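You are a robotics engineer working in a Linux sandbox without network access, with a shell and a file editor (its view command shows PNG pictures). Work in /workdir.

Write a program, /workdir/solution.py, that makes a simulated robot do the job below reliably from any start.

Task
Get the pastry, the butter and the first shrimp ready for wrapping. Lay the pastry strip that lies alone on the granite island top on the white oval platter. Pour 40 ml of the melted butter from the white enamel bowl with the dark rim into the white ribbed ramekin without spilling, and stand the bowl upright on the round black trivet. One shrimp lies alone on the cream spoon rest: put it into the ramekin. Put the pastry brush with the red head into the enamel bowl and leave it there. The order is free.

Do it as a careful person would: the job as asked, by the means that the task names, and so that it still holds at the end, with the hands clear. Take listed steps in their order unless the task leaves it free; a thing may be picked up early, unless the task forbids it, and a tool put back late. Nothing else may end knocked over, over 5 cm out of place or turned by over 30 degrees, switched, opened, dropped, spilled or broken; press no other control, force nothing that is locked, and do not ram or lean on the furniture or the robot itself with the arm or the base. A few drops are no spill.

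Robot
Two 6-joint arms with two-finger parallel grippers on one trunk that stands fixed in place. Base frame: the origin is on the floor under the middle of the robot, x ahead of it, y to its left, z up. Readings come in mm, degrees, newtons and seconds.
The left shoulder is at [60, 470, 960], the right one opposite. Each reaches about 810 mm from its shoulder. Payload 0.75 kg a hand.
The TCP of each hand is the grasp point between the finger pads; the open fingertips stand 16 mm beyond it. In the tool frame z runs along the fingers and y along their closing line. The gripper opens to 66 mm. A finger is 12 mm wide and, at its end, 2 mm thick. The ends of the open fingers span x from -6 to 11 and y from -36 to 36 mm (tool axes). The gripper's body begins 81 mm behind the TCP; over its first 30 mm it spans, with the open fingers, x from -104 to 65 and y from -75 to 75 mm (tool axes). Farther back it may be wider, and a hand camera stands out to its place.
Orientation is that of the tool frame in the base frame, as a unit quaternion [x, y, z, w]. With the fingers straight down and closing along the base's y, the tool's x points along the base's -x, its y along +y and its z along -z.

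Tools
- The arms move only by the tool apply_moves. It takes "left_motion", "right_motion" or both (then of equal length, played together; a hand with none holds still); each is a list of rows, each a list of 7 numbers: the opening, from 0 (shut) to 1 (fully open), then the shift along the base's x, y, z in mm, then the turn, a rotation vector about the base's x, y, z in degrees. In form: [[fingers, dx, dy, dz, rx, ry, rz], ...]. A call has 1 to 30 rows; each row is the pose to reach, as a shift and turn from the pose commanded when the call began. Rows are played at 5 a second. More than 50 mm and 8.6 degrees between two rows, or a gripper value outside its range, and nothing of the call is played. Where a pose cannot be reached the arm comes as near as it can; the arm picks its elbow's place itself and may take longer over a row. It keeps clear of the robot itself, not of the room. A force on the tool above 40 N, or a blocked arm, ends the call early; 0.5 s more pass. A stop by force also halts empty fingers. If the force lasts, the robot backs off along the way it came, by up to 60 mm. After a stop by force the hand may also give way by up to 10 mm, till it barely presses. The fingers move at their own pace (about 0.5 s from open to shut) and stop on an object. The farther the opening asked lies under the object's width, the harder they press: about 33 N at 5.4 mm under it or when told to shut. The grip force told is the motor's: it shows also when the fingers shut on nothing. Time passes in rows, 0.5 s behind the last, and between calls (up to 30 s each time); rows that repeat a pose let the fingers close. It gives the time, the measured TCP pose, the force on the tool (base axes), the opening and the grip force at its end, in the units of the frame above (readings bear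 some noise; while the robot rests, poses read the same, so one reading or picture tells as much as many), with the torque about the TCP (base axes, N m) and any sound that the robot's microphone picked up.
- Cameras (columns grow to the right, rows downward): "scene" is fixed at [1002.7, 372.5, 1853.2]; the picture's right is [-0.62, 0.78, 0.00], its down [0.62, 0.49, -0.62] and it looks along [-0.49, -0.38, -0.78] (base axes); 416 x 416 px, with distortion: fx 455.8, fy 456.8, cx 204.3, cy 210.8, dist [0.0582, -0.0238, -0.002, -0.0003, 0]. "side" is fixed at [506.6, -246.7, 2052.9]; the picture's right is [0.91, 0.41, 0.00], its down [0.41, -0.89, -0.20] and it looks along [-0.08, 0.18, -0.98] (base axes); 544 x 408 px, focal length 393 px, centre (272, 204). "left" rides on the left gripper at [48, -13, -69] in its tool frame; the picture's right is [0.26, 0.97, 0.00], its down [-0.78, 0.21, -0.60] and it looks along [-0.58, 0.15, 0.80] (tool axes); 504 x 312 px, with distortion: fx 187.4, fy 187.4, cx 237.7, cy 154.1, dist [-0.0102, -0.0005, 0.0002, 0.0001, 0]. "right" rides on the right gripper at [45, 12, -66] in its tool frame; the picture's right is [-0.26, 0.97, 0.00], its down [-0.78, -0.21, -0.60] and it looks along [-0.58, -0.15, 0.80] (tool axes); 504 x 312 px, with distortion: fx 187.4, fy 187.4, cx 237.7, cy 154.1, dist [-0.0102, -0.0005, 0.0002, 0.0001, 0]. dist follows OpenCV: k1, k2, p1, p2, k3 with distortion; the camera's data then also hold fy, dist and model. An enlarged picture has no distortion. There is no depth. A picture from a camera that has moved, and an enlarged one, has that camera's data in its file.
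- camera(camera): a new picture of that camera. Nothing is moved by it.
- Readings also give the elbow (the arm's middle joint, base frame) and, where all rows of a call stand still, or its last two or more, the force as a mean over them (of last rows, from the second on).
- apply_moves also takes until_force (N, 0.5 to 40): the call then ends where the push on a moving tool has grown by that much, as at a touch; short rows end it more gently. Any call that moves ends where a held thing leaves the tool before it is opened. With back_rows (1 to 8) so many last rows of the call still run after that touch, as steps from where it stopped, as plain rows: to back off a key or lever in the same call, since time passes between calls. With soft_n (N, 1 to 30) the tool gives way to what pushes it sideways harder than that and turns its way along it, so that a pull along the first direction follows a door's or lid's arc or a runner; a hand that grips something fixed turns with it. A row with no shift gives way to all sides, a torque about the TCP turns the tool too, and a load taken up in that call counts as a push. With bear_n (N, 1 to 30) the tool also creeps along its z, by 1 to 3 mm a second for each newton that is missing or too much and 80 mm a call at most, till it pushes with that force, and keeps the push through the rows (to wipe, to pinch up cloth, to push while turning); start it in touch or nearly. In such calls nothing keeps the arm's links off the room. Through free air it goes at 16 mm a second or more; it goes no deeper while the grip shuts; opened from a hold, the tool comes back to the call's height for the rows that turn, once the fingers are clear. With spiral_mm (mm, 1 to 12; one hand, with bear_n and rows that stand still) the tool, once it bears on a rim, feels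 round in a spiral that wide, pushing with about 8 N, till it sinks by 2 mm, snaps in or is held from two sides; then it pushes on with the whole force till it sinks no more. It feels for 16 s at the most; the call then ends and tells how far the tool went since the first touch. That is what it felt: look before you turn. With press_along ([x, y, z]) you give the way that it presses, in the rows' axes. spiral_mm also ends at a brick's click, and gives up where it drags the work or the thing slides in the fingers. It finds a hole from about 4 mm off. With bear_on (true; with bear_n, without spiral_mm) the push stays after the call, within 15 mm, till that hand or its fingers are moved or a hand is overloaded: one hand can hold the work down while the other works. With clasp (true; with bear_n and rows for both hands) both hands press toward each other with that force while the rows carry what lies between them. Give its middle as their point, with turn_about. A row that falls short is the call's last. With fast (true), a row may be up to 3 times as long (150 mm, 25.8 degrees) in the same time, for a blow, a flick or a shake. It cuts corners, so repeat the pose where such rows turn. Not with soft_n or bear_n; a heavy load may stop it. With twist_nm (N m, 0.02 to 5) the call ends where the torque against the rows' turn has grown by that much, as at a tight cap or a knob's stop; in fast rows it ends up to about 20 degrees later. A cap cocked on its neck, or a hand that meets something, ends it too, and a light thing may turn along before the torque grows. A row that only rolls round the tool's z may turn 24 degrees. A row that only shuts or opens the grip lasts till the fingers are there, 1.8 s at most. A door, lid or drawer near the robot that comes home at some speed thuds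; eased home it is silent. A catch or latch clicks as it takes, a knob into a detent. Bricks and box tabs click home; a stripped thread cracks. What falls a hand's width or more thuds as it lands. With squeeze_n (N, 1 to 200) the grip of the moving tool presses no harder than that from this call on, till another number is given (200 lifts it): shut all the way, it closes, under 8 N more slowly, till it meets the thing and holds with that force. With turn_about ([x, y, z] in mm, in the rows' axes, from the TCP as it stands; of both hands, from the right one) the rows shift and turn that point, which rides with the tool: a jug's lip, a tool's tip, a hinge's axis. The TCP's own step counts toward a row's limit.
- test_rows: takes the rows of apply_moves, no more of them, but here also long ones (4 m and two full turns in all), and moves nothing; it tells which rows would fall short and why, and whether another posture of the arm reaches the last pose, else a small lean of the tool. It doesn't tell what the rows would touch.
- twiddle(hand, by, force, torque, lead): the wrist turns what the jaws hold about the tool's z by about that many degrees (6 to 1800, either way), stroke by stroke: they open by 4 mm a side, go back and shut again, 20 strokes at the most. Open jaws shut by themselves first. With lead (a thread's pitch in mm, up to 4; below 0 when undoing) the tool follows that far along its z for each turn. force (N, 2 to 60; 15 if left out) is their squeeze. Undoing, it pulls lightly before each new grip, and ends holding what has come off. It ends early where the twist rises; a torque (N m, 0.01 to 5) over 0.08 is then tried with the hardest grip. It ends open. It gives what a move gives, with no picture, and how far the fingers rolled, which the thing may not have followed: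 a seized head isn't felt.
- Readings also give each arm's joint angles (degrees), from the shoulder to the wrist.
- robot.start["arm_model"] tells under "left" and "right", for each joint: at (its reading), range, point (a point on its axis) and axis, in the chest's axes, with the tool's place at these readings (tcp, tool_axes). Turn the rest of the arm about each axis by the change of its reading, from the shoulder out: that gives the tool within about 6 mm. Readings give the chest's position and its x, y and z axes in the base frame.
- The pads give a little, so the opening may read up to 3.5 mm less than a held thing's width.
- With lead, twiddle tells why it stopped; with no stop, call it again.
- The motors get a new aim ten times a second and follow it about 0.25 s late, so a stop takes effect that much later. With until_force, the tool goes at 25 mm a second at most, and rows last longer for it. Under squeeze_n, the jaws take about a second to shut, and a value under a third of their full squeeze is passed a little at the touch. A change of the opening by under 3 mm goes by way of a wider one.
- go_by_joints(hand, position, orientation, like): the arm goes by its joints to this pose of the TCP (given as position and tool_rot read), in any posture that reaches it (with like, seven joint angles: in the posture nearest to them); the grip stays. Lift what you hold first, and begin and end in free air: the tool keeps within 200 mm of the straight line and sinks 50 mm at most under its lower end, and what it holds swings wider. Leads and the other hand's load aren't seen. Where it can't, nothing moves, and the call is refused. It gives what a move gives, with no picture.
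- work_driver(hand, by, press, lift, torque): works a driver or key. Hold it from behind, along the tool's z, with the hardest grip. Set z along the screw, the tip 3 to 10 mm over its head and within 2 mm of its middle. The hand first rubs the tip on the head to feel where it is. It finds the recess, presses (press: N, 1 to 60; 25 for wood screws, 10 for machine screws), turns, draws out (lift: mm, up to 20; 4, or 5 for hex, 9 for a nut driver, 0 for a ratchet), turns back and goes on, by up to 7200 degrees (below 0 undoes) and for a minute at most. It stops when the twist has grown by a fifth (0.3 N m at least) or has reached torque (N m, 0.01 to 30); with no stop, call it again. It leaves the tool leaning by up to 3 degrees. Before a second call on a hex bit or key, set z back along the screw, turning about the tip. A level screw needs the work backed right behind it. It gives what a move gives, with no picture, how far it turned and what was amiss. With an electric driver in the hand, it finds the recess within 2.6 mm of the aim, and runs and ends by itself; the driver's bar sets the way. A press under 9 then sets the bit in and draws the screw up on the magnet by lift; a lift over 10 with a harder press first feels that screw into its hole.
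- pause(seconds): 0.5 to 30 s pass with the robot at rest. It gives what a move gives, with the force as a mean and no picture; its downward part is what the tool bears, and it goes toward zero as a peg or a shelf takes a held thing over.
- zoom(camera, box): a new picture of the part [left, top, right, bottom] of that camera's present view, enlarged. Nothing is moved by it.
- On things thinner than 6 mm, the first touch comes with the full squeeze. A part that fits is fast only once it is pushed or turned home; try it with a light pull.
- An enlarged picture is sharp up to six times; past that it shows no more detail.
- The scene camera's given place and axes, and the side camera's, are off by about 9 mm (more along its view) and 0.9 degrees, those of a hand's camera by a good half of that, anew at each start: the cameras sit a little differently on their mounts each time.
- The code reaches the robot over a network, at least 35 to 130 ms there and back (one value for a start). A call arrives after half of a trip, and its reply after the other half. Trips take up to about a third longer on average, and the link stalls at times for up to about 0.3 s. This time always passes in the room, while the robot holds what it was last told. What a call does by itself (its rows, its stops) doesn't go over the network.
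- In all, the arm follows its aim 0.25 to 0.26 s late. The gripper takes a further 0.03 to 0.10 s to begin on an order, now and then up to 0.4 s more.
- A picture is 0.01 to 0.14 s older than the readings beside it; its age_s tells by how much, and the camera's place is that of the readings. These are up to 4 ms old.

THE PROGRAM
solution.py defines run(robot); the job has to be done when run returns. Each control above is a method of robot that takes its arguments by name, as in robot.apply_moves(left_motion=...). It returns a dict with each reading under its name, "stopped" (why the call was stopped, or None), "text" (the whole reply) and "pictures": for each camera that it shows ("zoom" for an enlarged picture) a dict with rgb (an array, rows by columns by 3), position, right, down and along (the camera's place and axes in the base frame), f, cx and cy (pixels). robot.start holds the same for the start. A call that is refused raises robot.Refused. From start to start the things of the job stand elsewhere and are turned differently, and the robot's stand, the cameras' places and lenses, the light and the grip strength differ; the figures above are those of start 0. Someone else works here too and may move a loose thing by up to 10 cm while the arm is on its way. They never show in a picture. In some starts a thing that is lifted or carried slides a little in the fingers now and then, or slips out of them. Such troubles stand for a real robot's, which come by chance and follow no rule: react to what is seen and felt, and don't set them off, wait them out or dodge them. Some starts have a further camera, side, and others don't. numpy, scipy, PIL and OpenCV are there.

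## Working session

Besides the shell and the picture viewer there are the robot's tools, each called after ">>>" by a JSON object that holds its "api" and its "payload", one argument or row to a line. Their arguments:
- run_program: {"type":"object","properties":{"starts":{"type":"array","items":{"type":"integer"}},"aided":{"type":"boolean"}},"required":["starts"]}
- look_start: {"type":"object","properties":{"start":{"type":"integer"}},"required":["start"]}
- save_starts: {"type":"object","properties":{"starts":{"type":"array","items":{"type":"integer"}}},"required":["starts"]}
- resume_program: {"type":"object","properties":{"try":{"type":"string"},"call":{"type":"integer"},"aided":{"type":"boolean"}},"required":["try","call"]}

Start 0 reads:
t: 0.0
left_position: [300.5, 470.4, 1176.3]
left_tool_rot: [0.0, 1.0, 0.0, -0.004]
left_ft_force: [-0.4, -0.1, 0.2]
left_moment: [0.01, 0.01, -0.01]
left_gripper_width: 66.0
left_grasp_force: 0.1
left_joint angles: [-0.1, -17.9, 0.0, 86.0, 0.0, 112.5, -0.1]
left_elbow: [24.0, 470.0, 1264.1]
right_position: [253.0, -142.0, 1178.7]
right_tool_rot: [-0.001, 1.0, -0.005, -0.003]
right_ft_force: [0.8, 0.2, -0.8]
right_moment: [-0.03, 0.0, -0.01]
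right_gripper_width: 66.0
right_grasp_force: 0.0
right_joint angles: [59.5, 10.9, 0.0, 52.3, 0.0, 117.4, 59.4]
right_elbow: [118.0, -370.9, 1243.1]
chest position: [-0.1, -0.2, 959.9]
chest axes: [[1.0, -0.0002, 0.0], [0.0002, 1.0, 0.0], [0.0, 0.0, 1.0]]
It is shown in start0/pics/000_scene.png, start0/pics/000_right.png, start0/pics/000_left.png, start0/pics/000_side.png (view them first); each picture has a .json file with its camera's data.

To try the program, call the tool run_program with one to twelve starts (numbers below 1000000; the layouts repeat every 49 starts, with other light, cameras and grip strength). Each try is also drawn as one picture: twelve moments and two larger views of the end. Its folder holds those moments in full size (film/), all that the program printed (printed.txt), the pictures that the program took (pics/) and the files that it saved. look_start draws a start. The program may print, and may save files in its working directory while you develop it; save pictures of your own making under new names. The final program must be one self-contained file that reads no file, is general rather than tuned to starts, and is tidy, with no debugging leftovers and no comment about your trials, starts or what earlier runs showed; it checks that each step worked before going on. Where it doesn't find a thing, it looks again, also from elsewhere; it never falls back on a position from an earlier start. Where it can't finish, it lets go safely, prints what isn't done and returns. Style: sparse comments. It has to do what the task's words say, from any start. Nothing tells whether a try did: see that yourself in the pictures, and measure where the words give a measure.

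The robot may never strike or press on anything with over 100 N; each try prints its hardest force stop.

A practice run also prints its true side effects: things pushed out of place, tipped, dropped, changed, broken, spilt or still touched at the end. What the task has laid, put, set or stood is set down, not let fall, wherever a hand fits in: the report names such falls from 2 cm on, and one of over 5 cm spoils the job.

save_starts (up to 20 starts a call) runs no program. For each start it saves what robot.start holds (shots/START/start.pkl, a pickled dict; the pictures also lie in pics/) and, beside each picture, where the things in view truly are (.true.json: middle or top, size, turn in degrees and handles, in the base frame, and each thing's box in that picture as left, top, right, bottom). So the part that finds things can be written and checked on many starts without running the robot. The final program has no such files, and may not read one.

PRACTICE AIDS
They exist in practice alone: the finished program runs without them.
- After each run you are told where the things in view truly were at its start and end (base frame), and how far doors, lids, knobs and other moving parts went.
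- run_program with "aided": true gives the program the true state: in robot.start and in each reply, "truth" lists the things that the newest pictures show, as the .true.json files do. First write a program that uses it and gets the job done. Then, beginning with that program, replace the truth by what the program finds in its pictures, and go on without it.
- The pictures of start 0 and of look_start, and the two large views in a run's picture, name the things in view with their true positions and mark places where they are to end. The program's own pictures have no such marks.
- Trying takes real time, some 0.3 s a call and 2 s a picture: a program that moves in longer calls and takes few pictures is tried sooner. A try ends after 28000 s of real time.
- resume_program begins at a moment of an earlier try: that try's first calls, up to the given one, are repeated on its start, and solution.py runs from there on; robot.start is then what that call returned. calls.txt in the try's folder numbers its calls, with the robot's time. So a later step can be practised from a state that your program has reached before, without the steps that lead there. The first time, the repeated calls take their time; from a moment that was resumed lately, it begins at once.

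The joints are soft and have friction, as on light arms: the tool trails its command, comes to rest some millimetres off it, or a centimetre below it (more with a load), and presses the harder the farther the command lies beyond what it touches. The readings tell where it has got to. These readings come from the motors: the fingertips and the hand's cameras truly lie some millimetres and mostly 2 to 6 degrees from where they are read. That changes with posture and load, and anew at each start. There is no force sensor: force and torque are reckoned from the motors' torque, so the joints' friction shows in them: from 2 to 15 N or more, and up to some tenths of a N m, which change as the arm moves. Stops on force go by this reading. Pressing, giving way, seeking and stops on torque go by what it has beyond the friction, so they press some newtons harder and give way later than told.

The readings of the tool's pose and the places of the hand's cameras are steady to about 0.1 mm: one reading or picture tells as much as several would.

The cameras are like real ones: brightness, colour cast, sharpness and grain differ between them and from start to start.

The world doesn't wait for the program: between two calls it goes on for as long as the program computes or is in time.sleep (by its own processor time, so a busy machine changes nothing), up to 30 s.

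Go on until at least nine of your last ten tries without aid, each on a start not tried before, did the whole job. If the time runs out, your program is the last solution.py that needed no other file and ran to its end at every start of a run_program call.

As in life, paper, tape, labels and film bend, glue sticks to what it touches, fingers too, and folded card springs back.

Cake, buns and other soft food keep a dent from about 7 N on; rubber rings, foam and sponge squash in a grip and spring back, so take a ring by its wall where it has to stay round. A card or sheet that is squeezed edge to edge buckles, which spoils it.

```bash
cd /workdir; ls -laR . | head -50; nproc; free -g; python3 -V; python3 -c "import cv2, numpy, scipy; print(cv2.__version__, numpy.__version__, scipy.__version__)"; pip list 2>/dev/null
```

```text
.:
total 16
drwxr-xr-x  4 agent agent 4096 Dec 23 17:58 .
drwxr-xr-x 22 root  root  4096 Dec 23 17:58 ..
drwxr-xr-x  2 agent agent 4096 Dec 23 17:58 pics
drwxr-xr-x  3 agent agent 4096 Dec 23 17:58 start0

./pics:
total 8
drwxr-xr-x 2 agent agent 4096 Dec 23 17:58 .
drwxr-xr-x 4 agent agent 4096 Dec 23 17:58 ..

./start0:
total 12
drwxr-xr-x 3 agent agent 4096 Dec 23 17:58 .
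drwxr-xr-x 4 agent agent 4096 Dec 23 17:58 ..
drwxr-xr-x 2 agent agent 4096 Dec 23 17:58 pics

./start0/pics:
total 1200
drwxr-xr-x 2 agent agent   4096 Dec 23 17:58 .
drwxr-xr-x 3 agent agent   4096 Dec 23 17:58 ..
-rw-r--r-- 1 agent agent    272 Jan  1  1970 000_left.json
-rw-r--r-- 1 agent agent 226283 Jan  1  1970 000_left.png
-rw-r--r-- 1 agent agent    278 Jan  1  1970 000_right.json
-rw-r--r-- 1 agent agent 239557 Jan  1  1970 000_right.png
-rw-r--r-- 1 agent agent    275 Jan  1  1970 000_scene.json
-rw-r--r-- 1 agent agent 306499 Jan  1  1970 000_scene.png
-rw-r--r-- 1 agent agent    195 Jan  1  1970 000_side.json
-rw-r--r-- 1 agent agent 424433 Jan  1  1970 000_side.png
2
               total        used        free      shared  buff/cache   available
Mem:               3           0           3           0           0           3
Swap:              0           0           0
Python 3.13.15
4.12.0 2.3.5 1.16.1
```

View /workdir/start0/pics/000_scene.png

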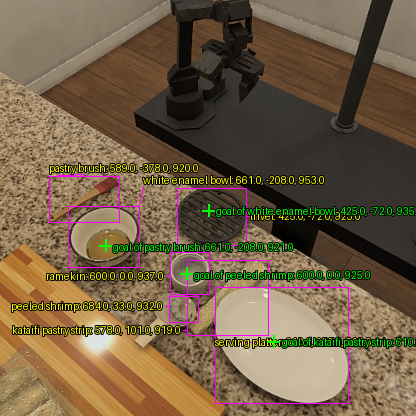

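View /workdir/start0/pics/000_right.png

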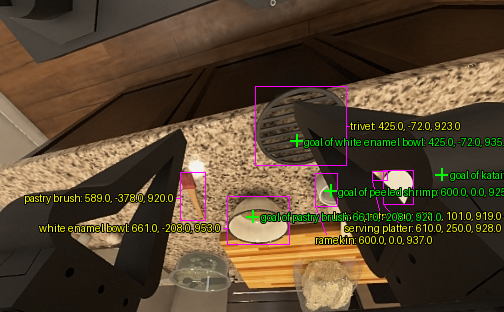

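View /workdir/start0/pics/000_left.png

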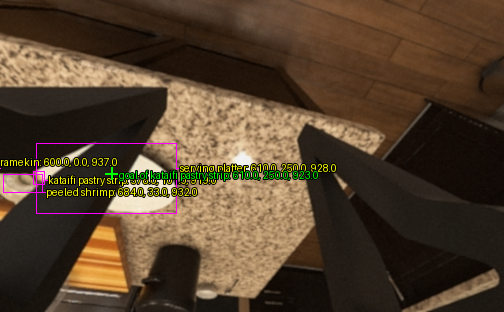

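View /workdir/start0/pics/000_side.png

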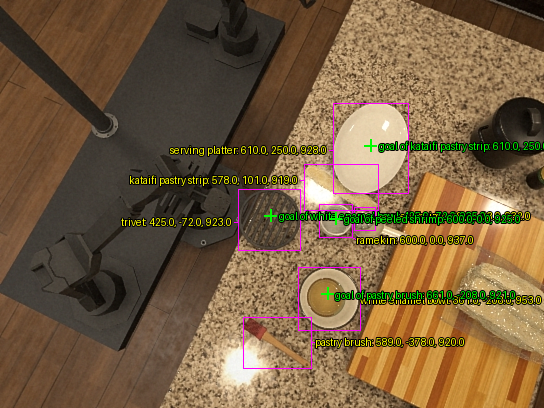

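>>> {"api": "save_starts", "payload": {
  "starts": [0,1,2,3,4,5,6,7,8,9,10,11,12,13,14,15,16,17,18,19]
}}

```text
shots/0: start.pkl, pics/000_scene.true.json, pics/000_right.true.json, pics/000_left.true.json, pics/000_side.true.json
shots/1: start.pkl, pics/000_scene.true.json, pics/000_right.true.json, pics/000_left.true.json, pics/000_side.true.json
shots/2: start.pkl, pics/000_scene.true.json, pics/000_right.true.json, pics/000_left.true.json, pics/000_side.true.json
shots/3: start.pkl, pics/000_scene.true.json, pics/000_right.true.json, pics/000_left.true.json, pics/000_side.true.json
shots/4: start.pkl, pics/000_scene.true.json, pics/000_right.true.json, pics/000_left.true.json, pics/000_side.true.json
shots/5: start.pkl, pics/000_scene.true.json, pics/000_right.true.json, pics/000_left.true.json, pics/000_side.true.json
shots/6: start.pkl, pics/000_scene.true.json, pics/000_right.true.json, pics/000_left.true.json, pics/000_side.true.json
shots/7: start.pkl, pics/000_scene.true.json, pics/000_right.true.json, pics/000_left.true.json, pics/000_side.true.json
shots/8: start.pkl, pics/000_scene.true.json, pics/000_right.true.json, pics/000_left.true.json, pics/000_side.true.json
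shots/9: start.pkl, pics/000_scene.true.json, pics/000_right.true.json, pics/000_left.true.json, pics/000_side.true.json
shots/10: start.pkl, pics/000_scene.true.json, pics/000_right.true.json, pics/000_left.true.json, pics/000_side.true.json
shots/11: start.pkl, pics/000_scene.true.json, pics/000_right.true.json, pics/000_left.true.json, pics/000_side.true.json
shots/12: start.pkl, pics/000_scene.true.json, pics/000_right.true.json, pics/000_left.true.json, pics/000_side.true.json
shots/13: start.pkl, pics/000_scene.true.json, pics/000_right.true.json, pics/000_left.true.json, pics/000_side.true.json
shots/14: start.pkl, pics/000_scene.true.json, pics/000_right.true.json, pics/000_left.true.json, pics/000_side.true.json
shots/15: start.pkl, pics/000_scene.true.json, pics/000_right.true.json, pics/000_left.true.json, pics/000_side.true.json
shots/16: start.pkl, pics/000_scene.true.json, pics/000_right.true.json, pics/000_left.true.json, pics/000_side.true.json
shots/17: start.pkl, pics/000_scene.true.json, pics/000_right.true.json, pics/000_left.true.json, pics/000_side.true.json
shots/18: start.pkl, pics/000_scene.true.json, pics/000_right.true.json, pics/000_left.true.json, pics/000_side.true.json
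shots/19: start.pkl, pics/000_scene.true.json, pics/000_right.true.json, pics/000_left.true.json, pics/000_side.true.json
```

```bash
cd /workdir; cat start0/pics/*.json; ls -R shots | head -40
```

```text
{"position": [254.0, 455.6, 1245.6], "right": [-0.2566, 0.9665, 0.0018], "down": [0.7802, 0.206, 0.5906], "along": [0.5705, 0.153, -0.807], "f": 187.4, "cx": 237.7, "cy": 154.1, "fy": 187.4, "dist": [-0.0102, -0.0005, 0.0002, 0.0001, 0], "model": "radial", "age_s": 0.048}{"position": [208.0, -128.9, 1246.1], "right": [0.2539, 0.9672, -0.0112], "down": [0.7788, -0.1975, 0.5955], "along": [0.5737, -0.1599, -0.8033], "f": 187.4, "cx": 237.7, "cy": 154.1, "fy": 187.4, "dist": [-0.0102, -0.0005, 0.0002, 0.0001, 0], "model": "radial", "age_s": 0.034}{"position": [1002.7, 372.5, 1853.2], "right": [-0.6201, 0.7845, 0.0], "down": [0.6151, 0.4862, -0.6207], "along": [-0.4869, -0.3849, -0.7841], "f": 455.8, "cx": 204.3, "cy": 210.8, "fy": 456.8, "dist": [0.0582, -0.0238, -0.002, -0.0003, 0], "model": "radial", "age_s": 0.05}{"position": [506.6, -246.7, 2052.9], "right": [0.9102, 0.4141, 0.0], "down": [0.406, -0.8923, -0.1976], "along": [-0.0818, 0.1798, -0.9803], "f": 392.8, "cx": 272.0, "cy": 204.0, "age_s": 0.054}shots:
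0
1
10
11
12
13
14
15
16
17
18
19
2
3
4
5
6
7
8
9

shots/0:
pics
start.pkl

shots/0/pics:
000_left.json
000_left.png
000_left.true.json
000_right.json
000_right.png
000_right.true.json
000_scene.json
000_scene.png
000_scene.true.json
000_side.json
000_side.png
000_side.true.json
```

>>> {"api": "save_starts", "payload": {
  "starts": [20,21,22,23,24,25,26,27,28,29,30,31,32,33,34,35,36,37,38,39]
}}

```text
shots/20: start.pkl, pics/000_scene.true.json, pics/000_right.true.json, pics/000_left.true.json, pics/000_side.true.json
shots/21: start.pkl, pics/000_scene.true.json, pics/000_right.true.json, pics/000_left.true.json, pics/000_side.true.json
shots/22: start.pkl, pics/000_scene.true.json, pics/000_right.true.json, pics/000_left.true.json, pics/000_side.true.json
shots/23: start.pkl, pics/000_scene.true.json, pics/000_right.true.json, pics/000_left.true.json, pics/000_side.true.json
shots/24: start.pkl, pics/000_scene.true.json, pics/000_right.true.json, pics/000_left.true.json, pics/000_side.true.json
shots/25: start.pkl, pics/000_scene.true.json, pics/000_right.true.json, pics/000_left.true.json, pics/000_side.true.json
shots/26: start.pkl, pics/000_scene.true.json, pics/000_right.true.json, pics/000_left.true.json, pics/000_side.true.json
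shots/27: start.pkl, pics/000_scene.true.json, pics/000_right.true.json, pics/000_left.true.json, pics/000_side.true.json
shots/28: start.pkl, pics/000_scene.true.json, pics/000_right.true.json, pics/000_left.true.json, pics/000_side.true.json
shots/29: start.pkl, pics/000_scene.true.json, pics/000_right.true.json, pics/000_left.true.json, pics/000_side.true.json
shots/30: start.pkl, pics/000_scene.true.json, pics/000_right.true.json, pics/000_left.true.json, pics/000_side.true.json
shots/31: start.pkl, pics/000_scene.true.json, pics/000_right.true.json, pics/000_left.true.json, pics/000_side.true.json
shots/32: start.pkl, pics/000_scene.true.json, pics/000_right.true.json, pics/000_left.true.json, pics/000_side.true.json
shots/33: start.pkl, pics/000_scene.true.json, pics/000_right.true.json, pics/000_left.true.json, pics/000_side.true.json
shots/34: start.pkl, pics/000_scene.true.json, pics/000_right.true.json, pics/000_left.true.json, pics/000_side.true.json
shots/35: start.pkl, pics/000_scene.true.json, pics/000_right.true.json, pics/000_left.true.json, pics/000_side.true.json
shots/36: start.pkl, pics/000_scene.true.json, pics/000_right.true.json, pics/000_left.true.json, pics/000_side.true.json
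shots/37: start.pkl, pics/000_scene.true.json, pics/000_right.true.json, pics/000_left.true.json, pics/000_side.true.json
shots/38: start.pkl, pics/000_scene.true.json, pics/000_right.true.json, pics/000_left.true.json, pics/000_side.true.json
shots/39: start.pkl, pics/000_scene.true.json, pics/000_right.true.json, pics/000_left.true.json, pics/000_side.true.json
```

```bash
cd /workdir; cat shots/0/pics/000_scene.true.json; echo; cat shots/0/pics/000_side.true.json; echo; python3 -c "
import pickle
d=pickle.load(open('shots/0/start.pkl','rb'))
for k,v in d.items():
    if k=='pictures':
        for c,p in v.items(): print(c,{a:(b if a!='rgb' else b.shape) for a,b in p.items()})
    else: print(k,':',v)
"
```

```text
{"time_s": 0.0, "things": [{"name": "kataifi pastry strip", "centre": [578.0, 101.0, 919.0], "corners": [[685.0, 102.0, 916.0], [479.0, 129.0, 915.0], [464.0, 113.0, 918.0], [680.0, 70.0, 914.0]], "top_z": 927.0, "box": [187, 260, 268, 335]}, {"name": "serving platter", "centre": [610.0, 250.0, 928.0], "size": [300.0, 207.0, 28.0], "yaw": -90.0, "tilt": 0, "foot_top_z": [914.0, 942.0], "box": [215, 287, 348, 403]}, {"name": "white enamel bowl", "centre": [661.0, -208.0, 953.0], "size": [160.0, 156.0, 78.0], "yaw": -174.0, "tilt": 0, "foot_top_z": [914.0, 992.0], "box": [68, 206, 139, 267]}, {"name": "ramekin", "centre": [600.0, 0.0, 937.0], "size": [90.0, 88.0, 46.0], "yaw": -90.0, "tilt": 0, "foot_top_z": [914.0, 960.0], "box": [170, 252, 209, 294]}, {"name": "trivet", "centre": [425.0, -72.0, 923.0], "size": [180.0, 180.0, 18.0], "yaw": -90.0, "tilt": 0, "foot_top_z": [914.0, 932.0], "box": [177, 188, 246, 245]}, {"name": "peeled shrimp", "centre": [684.0, 33.0, 932.0], "corners": [[704.0, 47.0, 938.0], [683.0, 67.0, 932.0], [656.0, 16.0, 922.0], [677.0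, 9.0, 933.0]], "top_z": 943.0, "box": [169, 296, 198, 322]}, {"name": "pastry brush", "centre": [589.0, -378.0, 920.0], "size": [206.0, 36.0, 11.0], "yaw": 171.0, "tilt": 0, "foot_top_z": [914.0, 925.0], "handles": [[627.0, -384.0, 919.0]], "box": [49, 176, 119, 222]}]}
{"time_s": 0.0, "things": [{"name": "kataifi pastry strip", "centre": [578.0, 101.0, 919.0], "corners": [[685.0, 102.0, 916.0], [479.0, 129.0, 915.0], [464.0, 113.0, 918.0], [680.0, 70.0, 914.0]], "top_z": 927.0, "box": [304, 164, 378, 210]}, {"name": "serving platter", "centre": [610.0, 250.0, 928.0], "size": [300.0, 207.0, 28.0], "yaw": -90.0, "tilt": 0, "foot_top_z": [914.0, 942.0], "box": [333, 103, 408, 193]}, {"name": "white enamel bowl", "centre": [661.0, -208.0, 953.0], "size": [160.0, 156.0, 78.0], "yaw": -174.0, "tilt": 0, "foot_top_z": [914.0, 992.0], "box": [298, 267, 360, 330]}, {"name": "ramekin", "centre": [600.0, 0.0, 937.0], "size": [90.0, 88.0, 46.0], "yaw": -90.0, "tilt": 0, "foot_top_z": [914.0, 960.0], "box": [319, 204, 352, 237]}, {"name": "trivet", "centre": [425.0, -72.0, 923.0], "size": [180.0, 180.0, 18.0], "yaw": -90.0, "tilt": 0, "foot_top_z": [914.0, 932.0], "box": [238, 189, 300, 250]}, {"name": "peeled shrimp", "centre": [684.0, 33.0, 932.0], "corners": [[704.0, 47.0, 938.0], [683.0, 67.0, 932.0], [656.0, 16.0, 922.0], [677.0, 9.0, 933.0]], "top_z": 943.0, "box": [354, 207, 375, 230]}, {"name": "pastry brush", "centre": [589.0, -378.0, 920.0], "size": [206.0, 36.0, 11.0], "yaw": 171.0, "tilt": 0, "foot_top_z": [914.0, 925.0], "handles": [[627.0, -384.0, 919.0]], "box": [243, 317, 311, 368]}]}
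stopped : None
text : t: 0.0
left_position: [300.5, 470.4, 1176.3]
left_tool_rot: [0.0, 1.0, 0.0, -0.004]
left_ft_force: [-0.4, -0.1, 0.2]
left_moment: [0.01, 0.01, -0.01]
left_gripper_width: 66.0
left_grasp_force: 0.1
left_joint angles: [-0.1, -17.9, 0.0, 86.0, 0.0, 112.5, -0.1]
left_elbow: [24.0, 470.0, 1264.1]
right_position: [253.0, -142.0, 1178.7]
right_tool_rot: [-0.001, 1.0, -0.005, -0.003]
right_ft_force: [0.8, 0.2, -0.8]
right_moment: [-0.03, 0.0, -0.01]
right_gripper_width: 66.0
right_grasp_force: 0.0
right_joint angles: [59.5, 10.9, 0.0, 52.3, 0.0, 117.4, 59.4]
right_elbow: [118.0, -370.9, 1243.1]
chest position: [-0.1, -0.2, 959.9]
chest axes: [[1.0, -0.0002, 0.0], [0.0002, 1.0, 0.0], [0.0, 0.0, 1.0]]
t : 0.0
left_position : [300.5, 470.4, 1176.3]
left_tool_rot : [0.0, 1.0, 0.0, -0.004]
left_ft_force : [-0.4, -0.1, 0.2]
left_moment : [0.01, 0.01, -0.01]
left_gripper_width : 66.0
left_grasp_force : 0.1
left_joint angles : [-0.1, -17.9, 0.0, 86.0, 0.0, 112.5, -0.1]
left_elbow : [24.0, 470.0, 1264.1]
right_position : [253.0, -142.0, 1178.7]
right_tool_rot : [-0.001, 1.0, -0.005, -0.003]
right_ft_force : [0.8, 0.2, -0.8]
right_moment : [-0.03, 0.0, -0.01]
right_gripper_width : 66.0
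right_grasp_force : 0.0
right_joint angles : [59.5, 10.9, 0.0, 52.3, 0.0, 117.4, 59.4]
right_elbow : [118.0, -370.9, 1243.1]
chest position : [-0.1, -0.2, 959.9]
chest axes : [[1.0, -0.0002, 0.0], [0.0002, 1.0, 0.0], [0.0, 0.0, 1.0]]
scene {'position': array([1002.7,  372.5, 1853.2]), 'right': array([-0.6201,  0.7845,  0.    ]), 'down': array([ 0.6151,  0.4862, -0.6207]), 'along': array([-0.4869, -0.3849, -0.7841]), 'f': 455.8, 'cx': 204.3, 'cy': 210.8, 'fy': 456.8, 'dist': array([ 0.0582, -0.0238, -0.002 , -0.0003,  0.    ]), 'model': 'radial', 'age_s': 0.05, 'rgb': (416, 416, 3)}
right {'position': array([ 208. , -128.9, 1246.1]), 'right': array([ 0.2539,  0.9672, -0.0112]), 'down': array([ 0.7788, -0.1975,  0.5955]), 'along': array([ 0.5737, -0.1599, -0.8033]), 'f': 187.4, 'cx': 237.7, 'cy': 154.1, 'fy': 187.4, 'dist': array([-0.0102, -0.0005,  0.0002,  0.0001,  0.    ]), 'model': 'radial', 'age_s': 0.034, 'rgb': (312, 504, 3)}
left {'position': array([ 254. ,  455.6, 1245.6]), 'right': array([-0.2566,  0.9665,  0.0018]), 'down': array([0.7802, 0.206 , 0.5906]), 'along': array([ 0.5705,  0.153 , -0.807 ]), 'f': 187.4, 'cx': 237.7, 'cy': 154.1, 'fy': 187.4, 'dist': array([-0.0102, -0.0005,  0.0002,  0.0001,  0.    ]), 'model': 'radial', 'age_s': 0.048, 'rgb': (312, 504, 3)}
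side {'position': array([ 506.6, -246.7, 2052.9]), 'right': array([0.9102, 0.4141, 0.    ]), 'down': array([ 0.406 , -0.8923, -0.1976]), 'along': array([-0.0818,  0.1798, -0.9803]), 'f': 392.8, 'cx': 272.0, 'cy': 204.0, 'age_s': 0.054, 'rgb': (408, 544, 3)}
arm_model : {'left': {'at': [-0.08, -17.95, 0.0, 85.96, -0.04, 112.54, -0.09], 'range': [[-175.0, 175.0], [-104.0, 70.0], [0.0, 0.0], [2.0, 178.0], [-175.0, 175.0], [-105.0, 126.0], [-175.0, 175.0]], 'point': [[60.0, 470.0, -48.0], [60.0, 470.0, 0.0], [60.0, 470.0, 0.0], [24.2, 470.0, 303.8], [209.7, 470.2, 378.6], [302.4, 470.3, 416.1], [301.4, 470.4, 311.3]], 'axis': [[0.0, 0.0, -1.0], [-0.0014, 1.0, 0.0], [0.0, 0.0, 0.0], [-0.0014, 1.0, 0.0], [-0.9272, -0.0013, -0.3744], [-0.0016, 1.0, 0.0007], [0.0095, -0.0007, 1.0]], 'slides': [False, False, False, False, False, False, False], 'tcp': [300.6, 470.5, 216.3], 'tool_axes': [[-1.0, -0.0009, 0.0087], [-0.0009, 1.0, 0.0007], [-0.0087, 0.0007, -1.0]]}, 'right': {'at': [59.52, 10.9, 0.0, 52.33, 0.04, 117.44, 59.37], 'range': [[-175.0, 175.0], [-104.0, 70.0], [0.0, 0.0], [2.0, 178.0], [-175.0, 175.0], [-105.0, 126.0], [-175.0, 175.0]], 'point': [[60.0, -470.0, -48.1], [60.0, -470.0, 0.0], [60.0, -470.0, 0.0], [118.4, -370.7, 283.3], [209.0, -216.8, 373.4], [254.3, -139.9, 418.5], [253.6, -140.9, 313.7]], 'axis': [[0.0, 0.0, 1.0], [-0.8618, 0.5072, 0.0], [0.0, 0.0, 0.0], [-0.8618, 0.5072, 0.0], [0.4529, 0.7694, 0.4504], [-0.862, 0.507, 0.0006], [-0.0065, -0.0098, -0.9999]], 'slides': [False, False, False, False, False, False, False], 'tcp': [253.1, -141.8, 218.7], 'tool_axes': [[-1.0, -0.0021, 0.0057], [-0.0022, 1.0, -0.0098], [-0.0057, -0.0098, -0.9999]]}}
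```

>>> {"api": "save_starts", "payload": {
  "starts": [40,41,42,43,44,45,46,47,48,49,50,51,52,53,54,55,56,57,58,59]
}}

```text
shots/40: start.pkl, pics/000_scene.true.json, pics/000_right.true.json, pics/000_left.true.json, pics/000_side.true.json
shots/41: start.pkl, pics/000_scene.true.json, pics/000_right.true.json, pics/000_left.true.json, pics/000_side.true.json
shots/42: start.pkl, pics/000_scene.true.json, pics/000_right.true.json, pics/000_left.true.json, pics/000_side.true.json
shots/43: start.pkl, pics/000_scene.true.json, pics/000_right.true.json, pics/000_left.true.json, pics/000_side.true.json
shots/44: start.pkl, pics/000_scene.true.json, pics/000_right.true.json, pics/000_left.true.json, pics/000_side.true.json
shots/45: start.pkl, pics/000_scene.true.json, pics/000_right.true.json, pics/000_left.true.json, pics/000_side.true.json
shots/46: start.pkl, pics/000_scene.true.json, pics/000_right.true.json, pics/000_left.true.json, pics/000_side.true.json
shots/47: start.pkl, pics/000_scene.true.json, pics/000_right.true.json, pics/000_left.true.json, pics/000_side.true.json
shots/48: start.pkl, pics/000_scene.true.json, pics/000_right.true.json, pics/000_left.true.json, pics/000_side.true.json
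shots/49: start.pkl, pics/000_scene.true.json, pics/000_right.true.json, pics/000_left.true.json, pics/000_side.true.json
shots/50: start.pkl, pics/000_scene.true.json, pics/000_right.true.json, pics/000_left.true.json, pics/000_side.true.json
shots/51: start.pkl, pics/000_scene.true.json, pics/000_right.true.json, pics/000_left.true.json, pics/000_side.true.json
shots/52: start.pkl, pics/000_scene.true.json, pics/000_right.true.json, pics/000_left.true.json, pics/000_side.true.json
shots/53: start.pkl, pics/000_scene.true.json, pics/000_right.true.json, pics/000_left.true.json, pics/000_side.true.json
shots/54: start.pkl, pics/000_scene.true.json, pics/000_right.true.json, pics/000_left.true.json, pics/000_side.true.json
shots/55: start.pkl, pics/000_scene.true.json, pics/000_right.true.json, pics/000_left.true.json, pics/000_side.true.json
shots/56: start.pkl, pics/000_scene.true.json, pics/000_right.true.json, pics/000_left.true.json, pics/000_side.true.json
shots/57: start.pkl, pics/000_scene.true.json, pics/000_right.true.json, pics/000_left.true.json, pics/000_side.true.json
shots/58: start.pkl, pics/000_scene.true.json, pics/000_right.true.json, pics/000_left.true.json, pics/000_side.true.json
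shots/59: start.pkl, pics/000_scene.true.json, pics/000_right.true.json, pics/000_left.true.json, pics/000_side.true.json
```

```bash
cd /workdir; cat > tools_mont.py <<'E'
import pickle,sys,numpy as np,cv2
def load(s): return pickle.load(open(f'/workdir/shots/{s}/start.pkl','rb'))
if __name__=='__main__':
    cam=sys.argv[1]; out=sys.argv[2]; ss=[int(a) for a in sys.argv[3:]]
    ims=[]
    for s in ss:
        d=load(s)
        if cam in d['pictures']:
            im=np.ascontiguousarray(d['pictures'][cam]['rgb'][:,:,::-1])
        else: im=np.zeros((408,544,3),np.uint8)
        cv2.putText(im,str(s),(5,20),0,0.7,(0,255,0),2); ims.append(im)
    h=max(i.shape[0] for i in ims); w=max(i.shape[1] for i in ims)
    n=4 if w<500 else 3
    M=np.zeros((h*((len(ims)+n-1)//n),w*n,3),np.uint8)
    for k,i in enumerate(ims): M[k//n*h:k//n*h+i.shape[0],k%n*w:k%n*w+i.shape[1]]=i
    cv2.imwrite(out,M)
E
python3 tools_mont.py scene /tmp/m1.png 0 1 2 3 4 5 6 7 8 9 10 11; python3 tools_mont.py side /tmp/m2.png 0 1 2 3 4 5 6 7 8
```

```text
(no output)
```

View /tmp/m1.png

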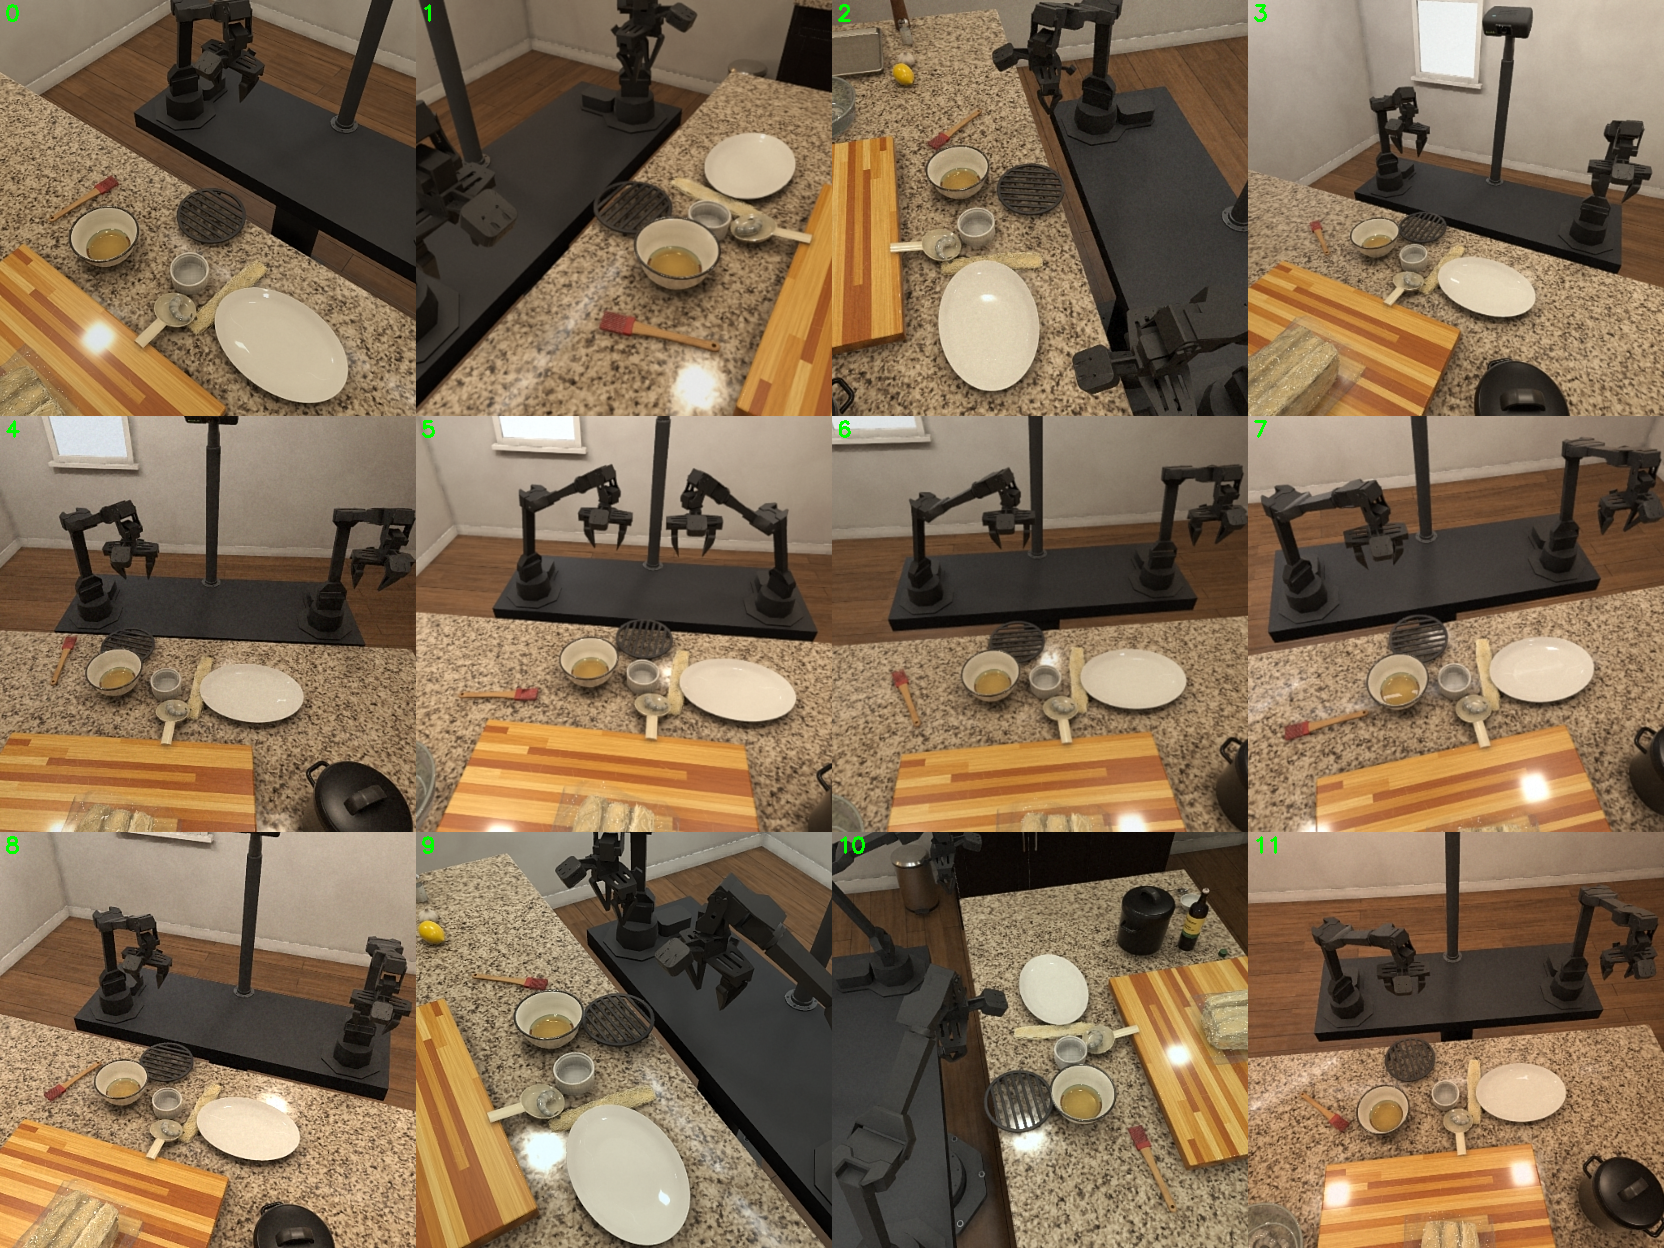

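View /tmp/m2.png

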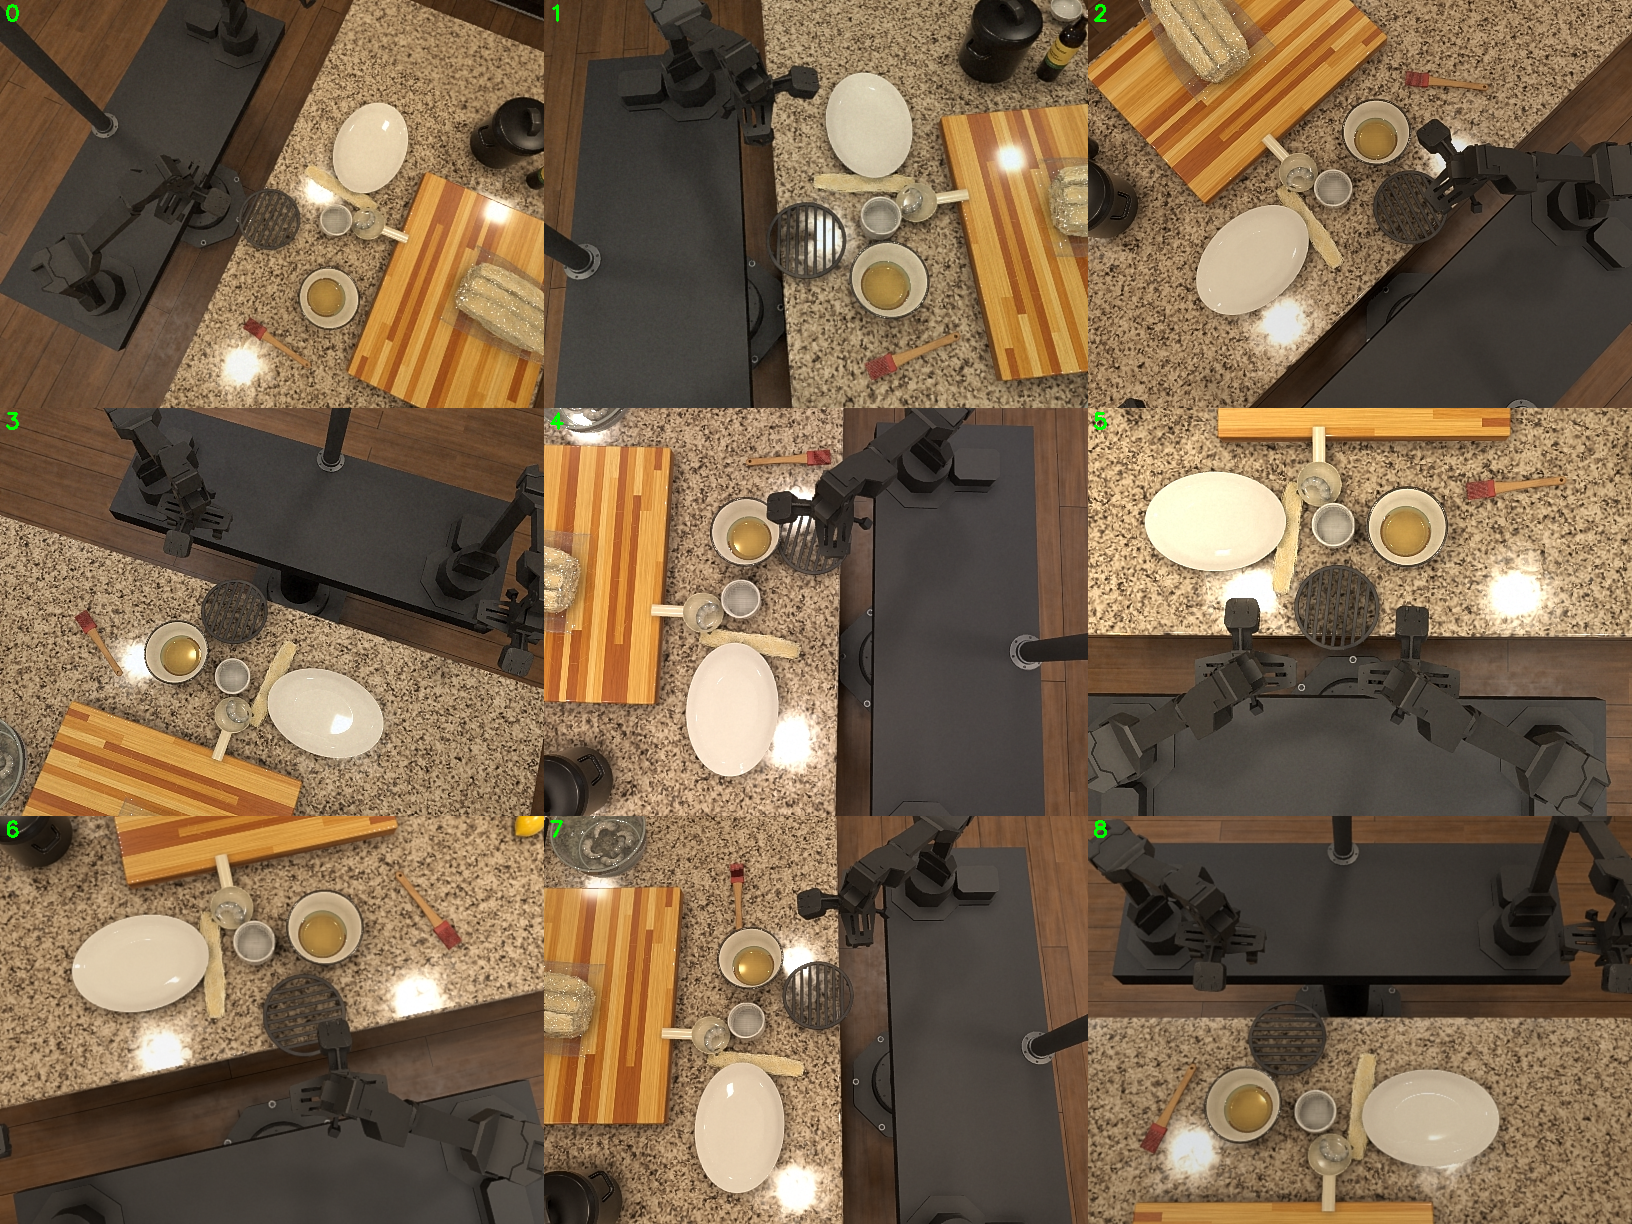

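```bash
cd /workdir; cat > tools_tab.py <<'E'
import json,glob,pickle,numpy as np
def truth(s):
    T={}
    for f in sorted(glob.glob(f'/workdir/shots/{s}/pics/*.true.json')):
        for t in json.load(open(f))['things']: T[t['name']]=t
    return T
if __name__=='__main__':
  for s in range(60):
    T=truth(s); d=pickle.load(open(f'shots/{s}/start.pkl','rb'))
    o=f'{s:2d} '+('S ' if 'side' in d['pictures'] else '- ')
    for n in ['kataifi pastry strip','serving platter','white enamel bowl','ramekin','trivet','peeled shrimp','pastry brush']:
        t=T.get(n)
        if t is None: o+=' None'; continue
        o+=' |'+' '.join(f'{v:4.0f}' for v in t['centre'])+(f" y{t['yaw']:4.0f}" if 'yaw' in t and n in('serving platter','pastry brush') else '')
    print(o, set(T)-set(['kataifi pastry strip','serving platter','white enamel bowl','ramekin','trivet','peeled shrimp','pastry brush']) or '')
E
python3 tools_tab.py
```

```text
 0 S  | 578  101  919 | 610  250  928 y -90 | 661 -208  953 | 600    0  937 | 425  -72  923 | 684   33  932 | 589 -378  920 y 171 
 1 S  | 478  101  919 | 510  250  928 y -90 | 490 -150  953 | 500    0  937 | 330  -29  923 | 584   33  932 | 527 -294  920 y-165 {'cream spoon rest', 'lemon'}
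 2 S  | 478   51  919 | 510  200  928 y -90 | 521 -212  953 | 500  -50  937 | 342 -155  923 | 584  -17  932 | 505 -445  920 y  39 {'cream spoon rest'}
 3 S  | 528   51  919 | 560  200  928 y -90 | 540 -200  953 | 550  -50  937 | 381 -108  923 | 634  -17  932 | 577 -420  920 y-125 
 4 S  | 478    1  919 | 510  150  928 y -90 | 490 -250  953 | 500 -100  937 | 335 -256  923 | 584  -67  932 | 402 -455  920 y-175 {'cream spoon rest'}
 5 S  | 528  101  919 | 560  250  928 y -90 | 540 -150  953 | 550    0  937 | 380   -6  923 | 634   33  932 | 639 -382  920 y  97 
 6 S  | 578   51  919 | 610  200  928 y -90 | 590 -200  953 | 600  -50  937 | 425 -122  923 | 684  -17  932 | 599 -441  920 y-156 
 7 S  | 528   51  919 | 560  200  928 y -90 | 540 -200  953 | 550  -50  937 | 375 -122  923 | 634  -17  932 | 588 -397  920 y -86 
 8 S  | 528   51  919 | 560  200  928 y -90 | 540 -200  953 | 550  -50  937 | 375 -122  923 | 634  -17  932 | 535 -376  920 y -23 
 9 S  | 478  101  919 | 510  250  928 y -90 | 490 -150  953 | 500    0  937 | 328 -110  923 | 584   33  932 | 512 -385  920 y 141 {'cream spoon rest'}
10 S  | 528   51  919 | 560  200  928 y -90 | 540 -200  953 | 550  -50  937 | 385 -158  923 | 634  -17  932 | 663 -389  920 y  95 
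11 S  | 528    1  919 | 560  150  928 y -90 | 597 -296  953 | 550 -100  937 | 391 -213  923 | 634  -67  932 | 552 -502  920 y  49 
12 S  | 528   51  919 | 560  200  928 y -90 | 540 -200  953 | 550  -50  937 | 383  -91  923 | 634  -17  932 | 631 -405  920 y 105 
13 S  | 478   51  919 | 510  200  928 y -90 | 557 -206  953 | 500  -50  937 | 356 -162  923 | 584  -17  932 | 556 -385  920 y-177 {'cream spoon rest'}
14 S  | 528    1  919 | 560  150  928 y -90 | 633 -257  953 | 550 -100  937 | 375 -172  923 | 634  -67  932 | 520 -506  920 y  44 
15 S  | 528   51  919 | 560  200  928 y -90 | 556 -204  953 | 550  -50  937 | 384 -174  923 | 634  -17  932 | 580 -437  920 y-109 
16 S  | 528    1  919 | 560  150  928 y -90 | 562 -268  953 | 550 -100  937 | 383 -154  923 | 634  -67  932 | 590 -426  920 y-174 
17 S  | 528  101  919 | 560  250  928 y -90 | 574 -152  953 | 550    0  937 | 383  -84  923 | 634   33  932 | 448 -380  920 y-142 
18 S  | 478   51  919 | 510  200  928 y -90 | 490 -200  953 | 500  -50  937 | 334 -151  923 | 584  -17  932 | 371 -341  920 y 178 {'cream spoon rest'}
19 S  | 478  101  919 | 510  250  928 y -90 | 490 -150  953 | 500    0  937 | 325  -72  923 | 584   33  932 | 466 -420  920 y  48 {'cream spoon rest'}
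20 S  | 578  101  919 | 610  250  928 y -90 | 623 -143  953 | 600    0  937 | 429 -102  923 | 684   33  932 | 479 -301  920 y  18 
21 S  | 528  101  919 | 560  250  928 y -90 | 540 -150  953 | 550    0  937 | 382  -53  923 | 634   33  932 | 564 -362  920 y  59 
22 S  | 528   51  919 | 560  200  928 y -90 | 613 -199  953 | 550  -50  937 | 381 -179  923 | 634  -17  932 | 623 -451  920 y  55 
23 S  | 528  101  919 | 560  250  928 y -90 | 540 -150  953 | 550    0  937 | 386  -44  923 | 634   33  932 | 599 -349  920 y-160 
24 S  | 428   51  919 | 460  200  928 y -90 | 527 -209  953 | 450  -50  937 | 295 -159  923 | 534  -17  932 | 494 -457  920 y -68 {'cream spoon rest'}
25 S  | 578   51  919 | 610  200  928 y -90 | 638 -202  953 | 600  -50  937 | 440 -277  923 | 684  -17  932 | 660 -344  920 y   0 
26 S  | 478  101  919 | 510  250  928 y -90 | 542 -151  953 | 500    0  937 | 339 -134  923 | 584   33  932 | 597 -357  920 y 118 {'cream spoon rest'}
27 S  | 478  101  919 | 510  250  928 y -90 | 520 -153  953 | 500    0  937 | 325  -72  923 | 584   33  932 | 535 -307  920 y -11 {'cream spoon rest'}
28 S  | 528   51  919 | 560  200  928 y -90 | 627 -217  953 | 550  -50  937 | 379 -147  923 | 634  -17  932 | 464 -418  920 y 168 
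29 S  | 478   51  919 | 510  200  928 y -90 | 490 -200  953 | 500  -50  937 | 325 -122  923 | 584  -17  932 | 535 -375  920 y  37 {'cream spoon rest'}
30 S  | 478    1  919 | 510  150  928 y -90 | 552 -304  953 | 500 -100  937 | 334 -143  923 | 584  -67  932 | 472 -522  920 y 138 {'cream spoon rest'}
31 S  | 528  101  919 | 560  250  928 y -90 | 586 -164  953 | 550    0  937 | 379  -65  923 | 634   33  932 | 523 -394  920 y-108 
32 S  | 478   51  919 | 510  200  928 y -90 | 490 -200  953 | 500  -50  937 | 336 -114  923 | 584  -17  932 | 362 -387  920 y-130 {'cream spoon rest'}
33 S  | 578   51  919 | 610  200  928 y -90 | 649 -233  953 | 600  -50  937 | 434 -114  923 | 684  -17  932 | 507 -444  920 y  27 
34 S  | 528   51  919 | 560  200  928 y -90 | 583 -216  953 | 550  -50  937 | 378 -231  923 | 634  -17  932 | 480 -390  920 y 177 
35 S  | 578   51  919 | 610  200  928 y -90 | 590 -200  953 | 600  -50  937 | 425 -122  923 | 684  -17  932 | 558 -349  920 y   0 
36 S  | 478   51  919 | 510  200  928 y -90 | 534 -193  953 | 500  -50  937 | 325 -122  923 | 584  -17  932 | 409 -334  920 y -13 {'cream spoon rest'}
37 S  | 528    1  919 | 560  150  928 y -90 | 540 -250  953 | 550 -100  937 | 382 -231  923 | 634  -67  932 | 540 -437  920 y-158 
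38 S  | 528   51  919 | 560  200  928 y -90 | 540 -200  953 | 550  -50  937 | 384 -157  923 | 634  -17  932 | 668 -404  920 y  94 
39 S  | 478   51  919 | 510  200  928 y -90 | 564 -222  953 | 500  -50  937 | 332 -106  923 | 584  -17  932 | 560 -408  920 y 136 {'cream spoon rest'}
40 S  | 478  101  919 | 510  250  928 y -90 | 490 -150  953 | 500    0  937 | 325  -72  923 | 584   33  932 | 595 -384  920 y  66 {'cream spoon rest'}
41 S  | 528   51  919 | 560  200  928 y -90 | 540 -200  953 | 550  -50  937 | 375 -122  923 | 634  -17  932 | 643 -407  920 y -85 
42 S  | 478   51  919 | 510  200  928 y -90 | 526 -227  953 | 500  -50  937 | 325 -122  923 | 584  -17  932 | 454 -432  920 y-120 {'cream spoon rest'}
43 S  | 528   51  919 | 560  200  928 y -90 | 540 -200  953 | 550  -50  937 | 375 -122  923 | 634  -17  932 | 603 -403  920 y  58 
44 S  | 528    1  919 | 560  150  928 y -90 | 554 -297  953 | 550 -100  937 | 382 -273  923 | 634  -67  932 | 594 -492  920 y -37 
45 S  | 578   51  919 | 610  200  928 y -90 | 615 -237  953 | 600  -50  937 | 431  -92  923 | 684  -17  932 | 620 -456  920 y 137 
46 S  | 528   51  919 | 560  200  928 y -90 | 540 -200  953 | 550  -50  937 | 375 -122  923 | 634  -17  932 | 499 -416  920 y  89 
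47 S  | 478   51  919 | 510  200  928 y -90 | 584 -197  953 | 500  -50  937 | 325 -122  923 | 584  -17  932 | 356 -293  920 y  10 {'cream spoon rest'}
48 S  | 528  101  919 | 560  250  928 y -90 | 598 -171  953 | 550    0  937 | 390 -159  923 | 634   33  932 | 572 -393  920 y -44 
49 S  | 578  101  919 | 610  250  928 y -90 | 661 -208  953 | 600    0  937 | 425  -72  923 | 684   33  932 | 589 -378  920 y 171 
50 S  | 478  101  919 | 510  250  928 y -90 | 490 -150  953 | 500    0  937 | 330  -29  923 | 584   33  932 | 527 -294  920 y-165 {'cream spoon rest'}
51 S  | 478   51  919 | 510  200  928 y -90 | 521 -212  953 | 500  -50  937 | 342 -155  923 | 584  -17  932 | 505 -445  920 y  39 {'cream spoon rest'}
52 S  | 528   51  919 | 560  200  928 y -90 | 540 -200  953 | 550  -50  937 | 381 -108  923 | 634  -17  932 | 577 -420  920 y-125 
53 S  | 478    1  919 | 510  150  928 y -90 | 490 -250  953 | 500 -100  937 | 335 -256  923 | 584  -67  932 | 402 -455  920 y-175 {'cream spoon rest'}
54 S  | 528  101  919 | 560  250  928 y -90 | 540 -150  953 | 550    0  937 | 380   -6  923 | 634   33  932 | 639 -382  920 y  97 
55 S  | 578   51  919 | 610  200  928 y -90 | 590 -200  953 | 600  -50  937 | 425 -122  923 | 684  -17  932 | 599 -441  920 y-156 
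56 S  | 528   51  919 | 560  200  928 y -90 | 540 -200  953 | 550  -50  937 | 375 -122  923 | 634  -17  932 | 588 -397  920 y -86 
57 S  | 528   51  919 | 560  200  928 y -90 | 540 -200  953 | 550  -50  937 | 375 -122  923 | 634  -17  932 | 535 -376  920 y -23 
58 S  | 478  101  919 | 510  250  928 y -90 | 490 -150  953 | 500    0  937 | 328 -110  923 | 584   33  932 | 512 -385  920 y 141 {'cream spoon rest'}
59 S  | 528   51  919 | 560  200  928 y -90 | 540 -200  953 | 550  -50  937 | 385 -158  923 | 634  -17  932 | 663 -389  920 y  95 
```

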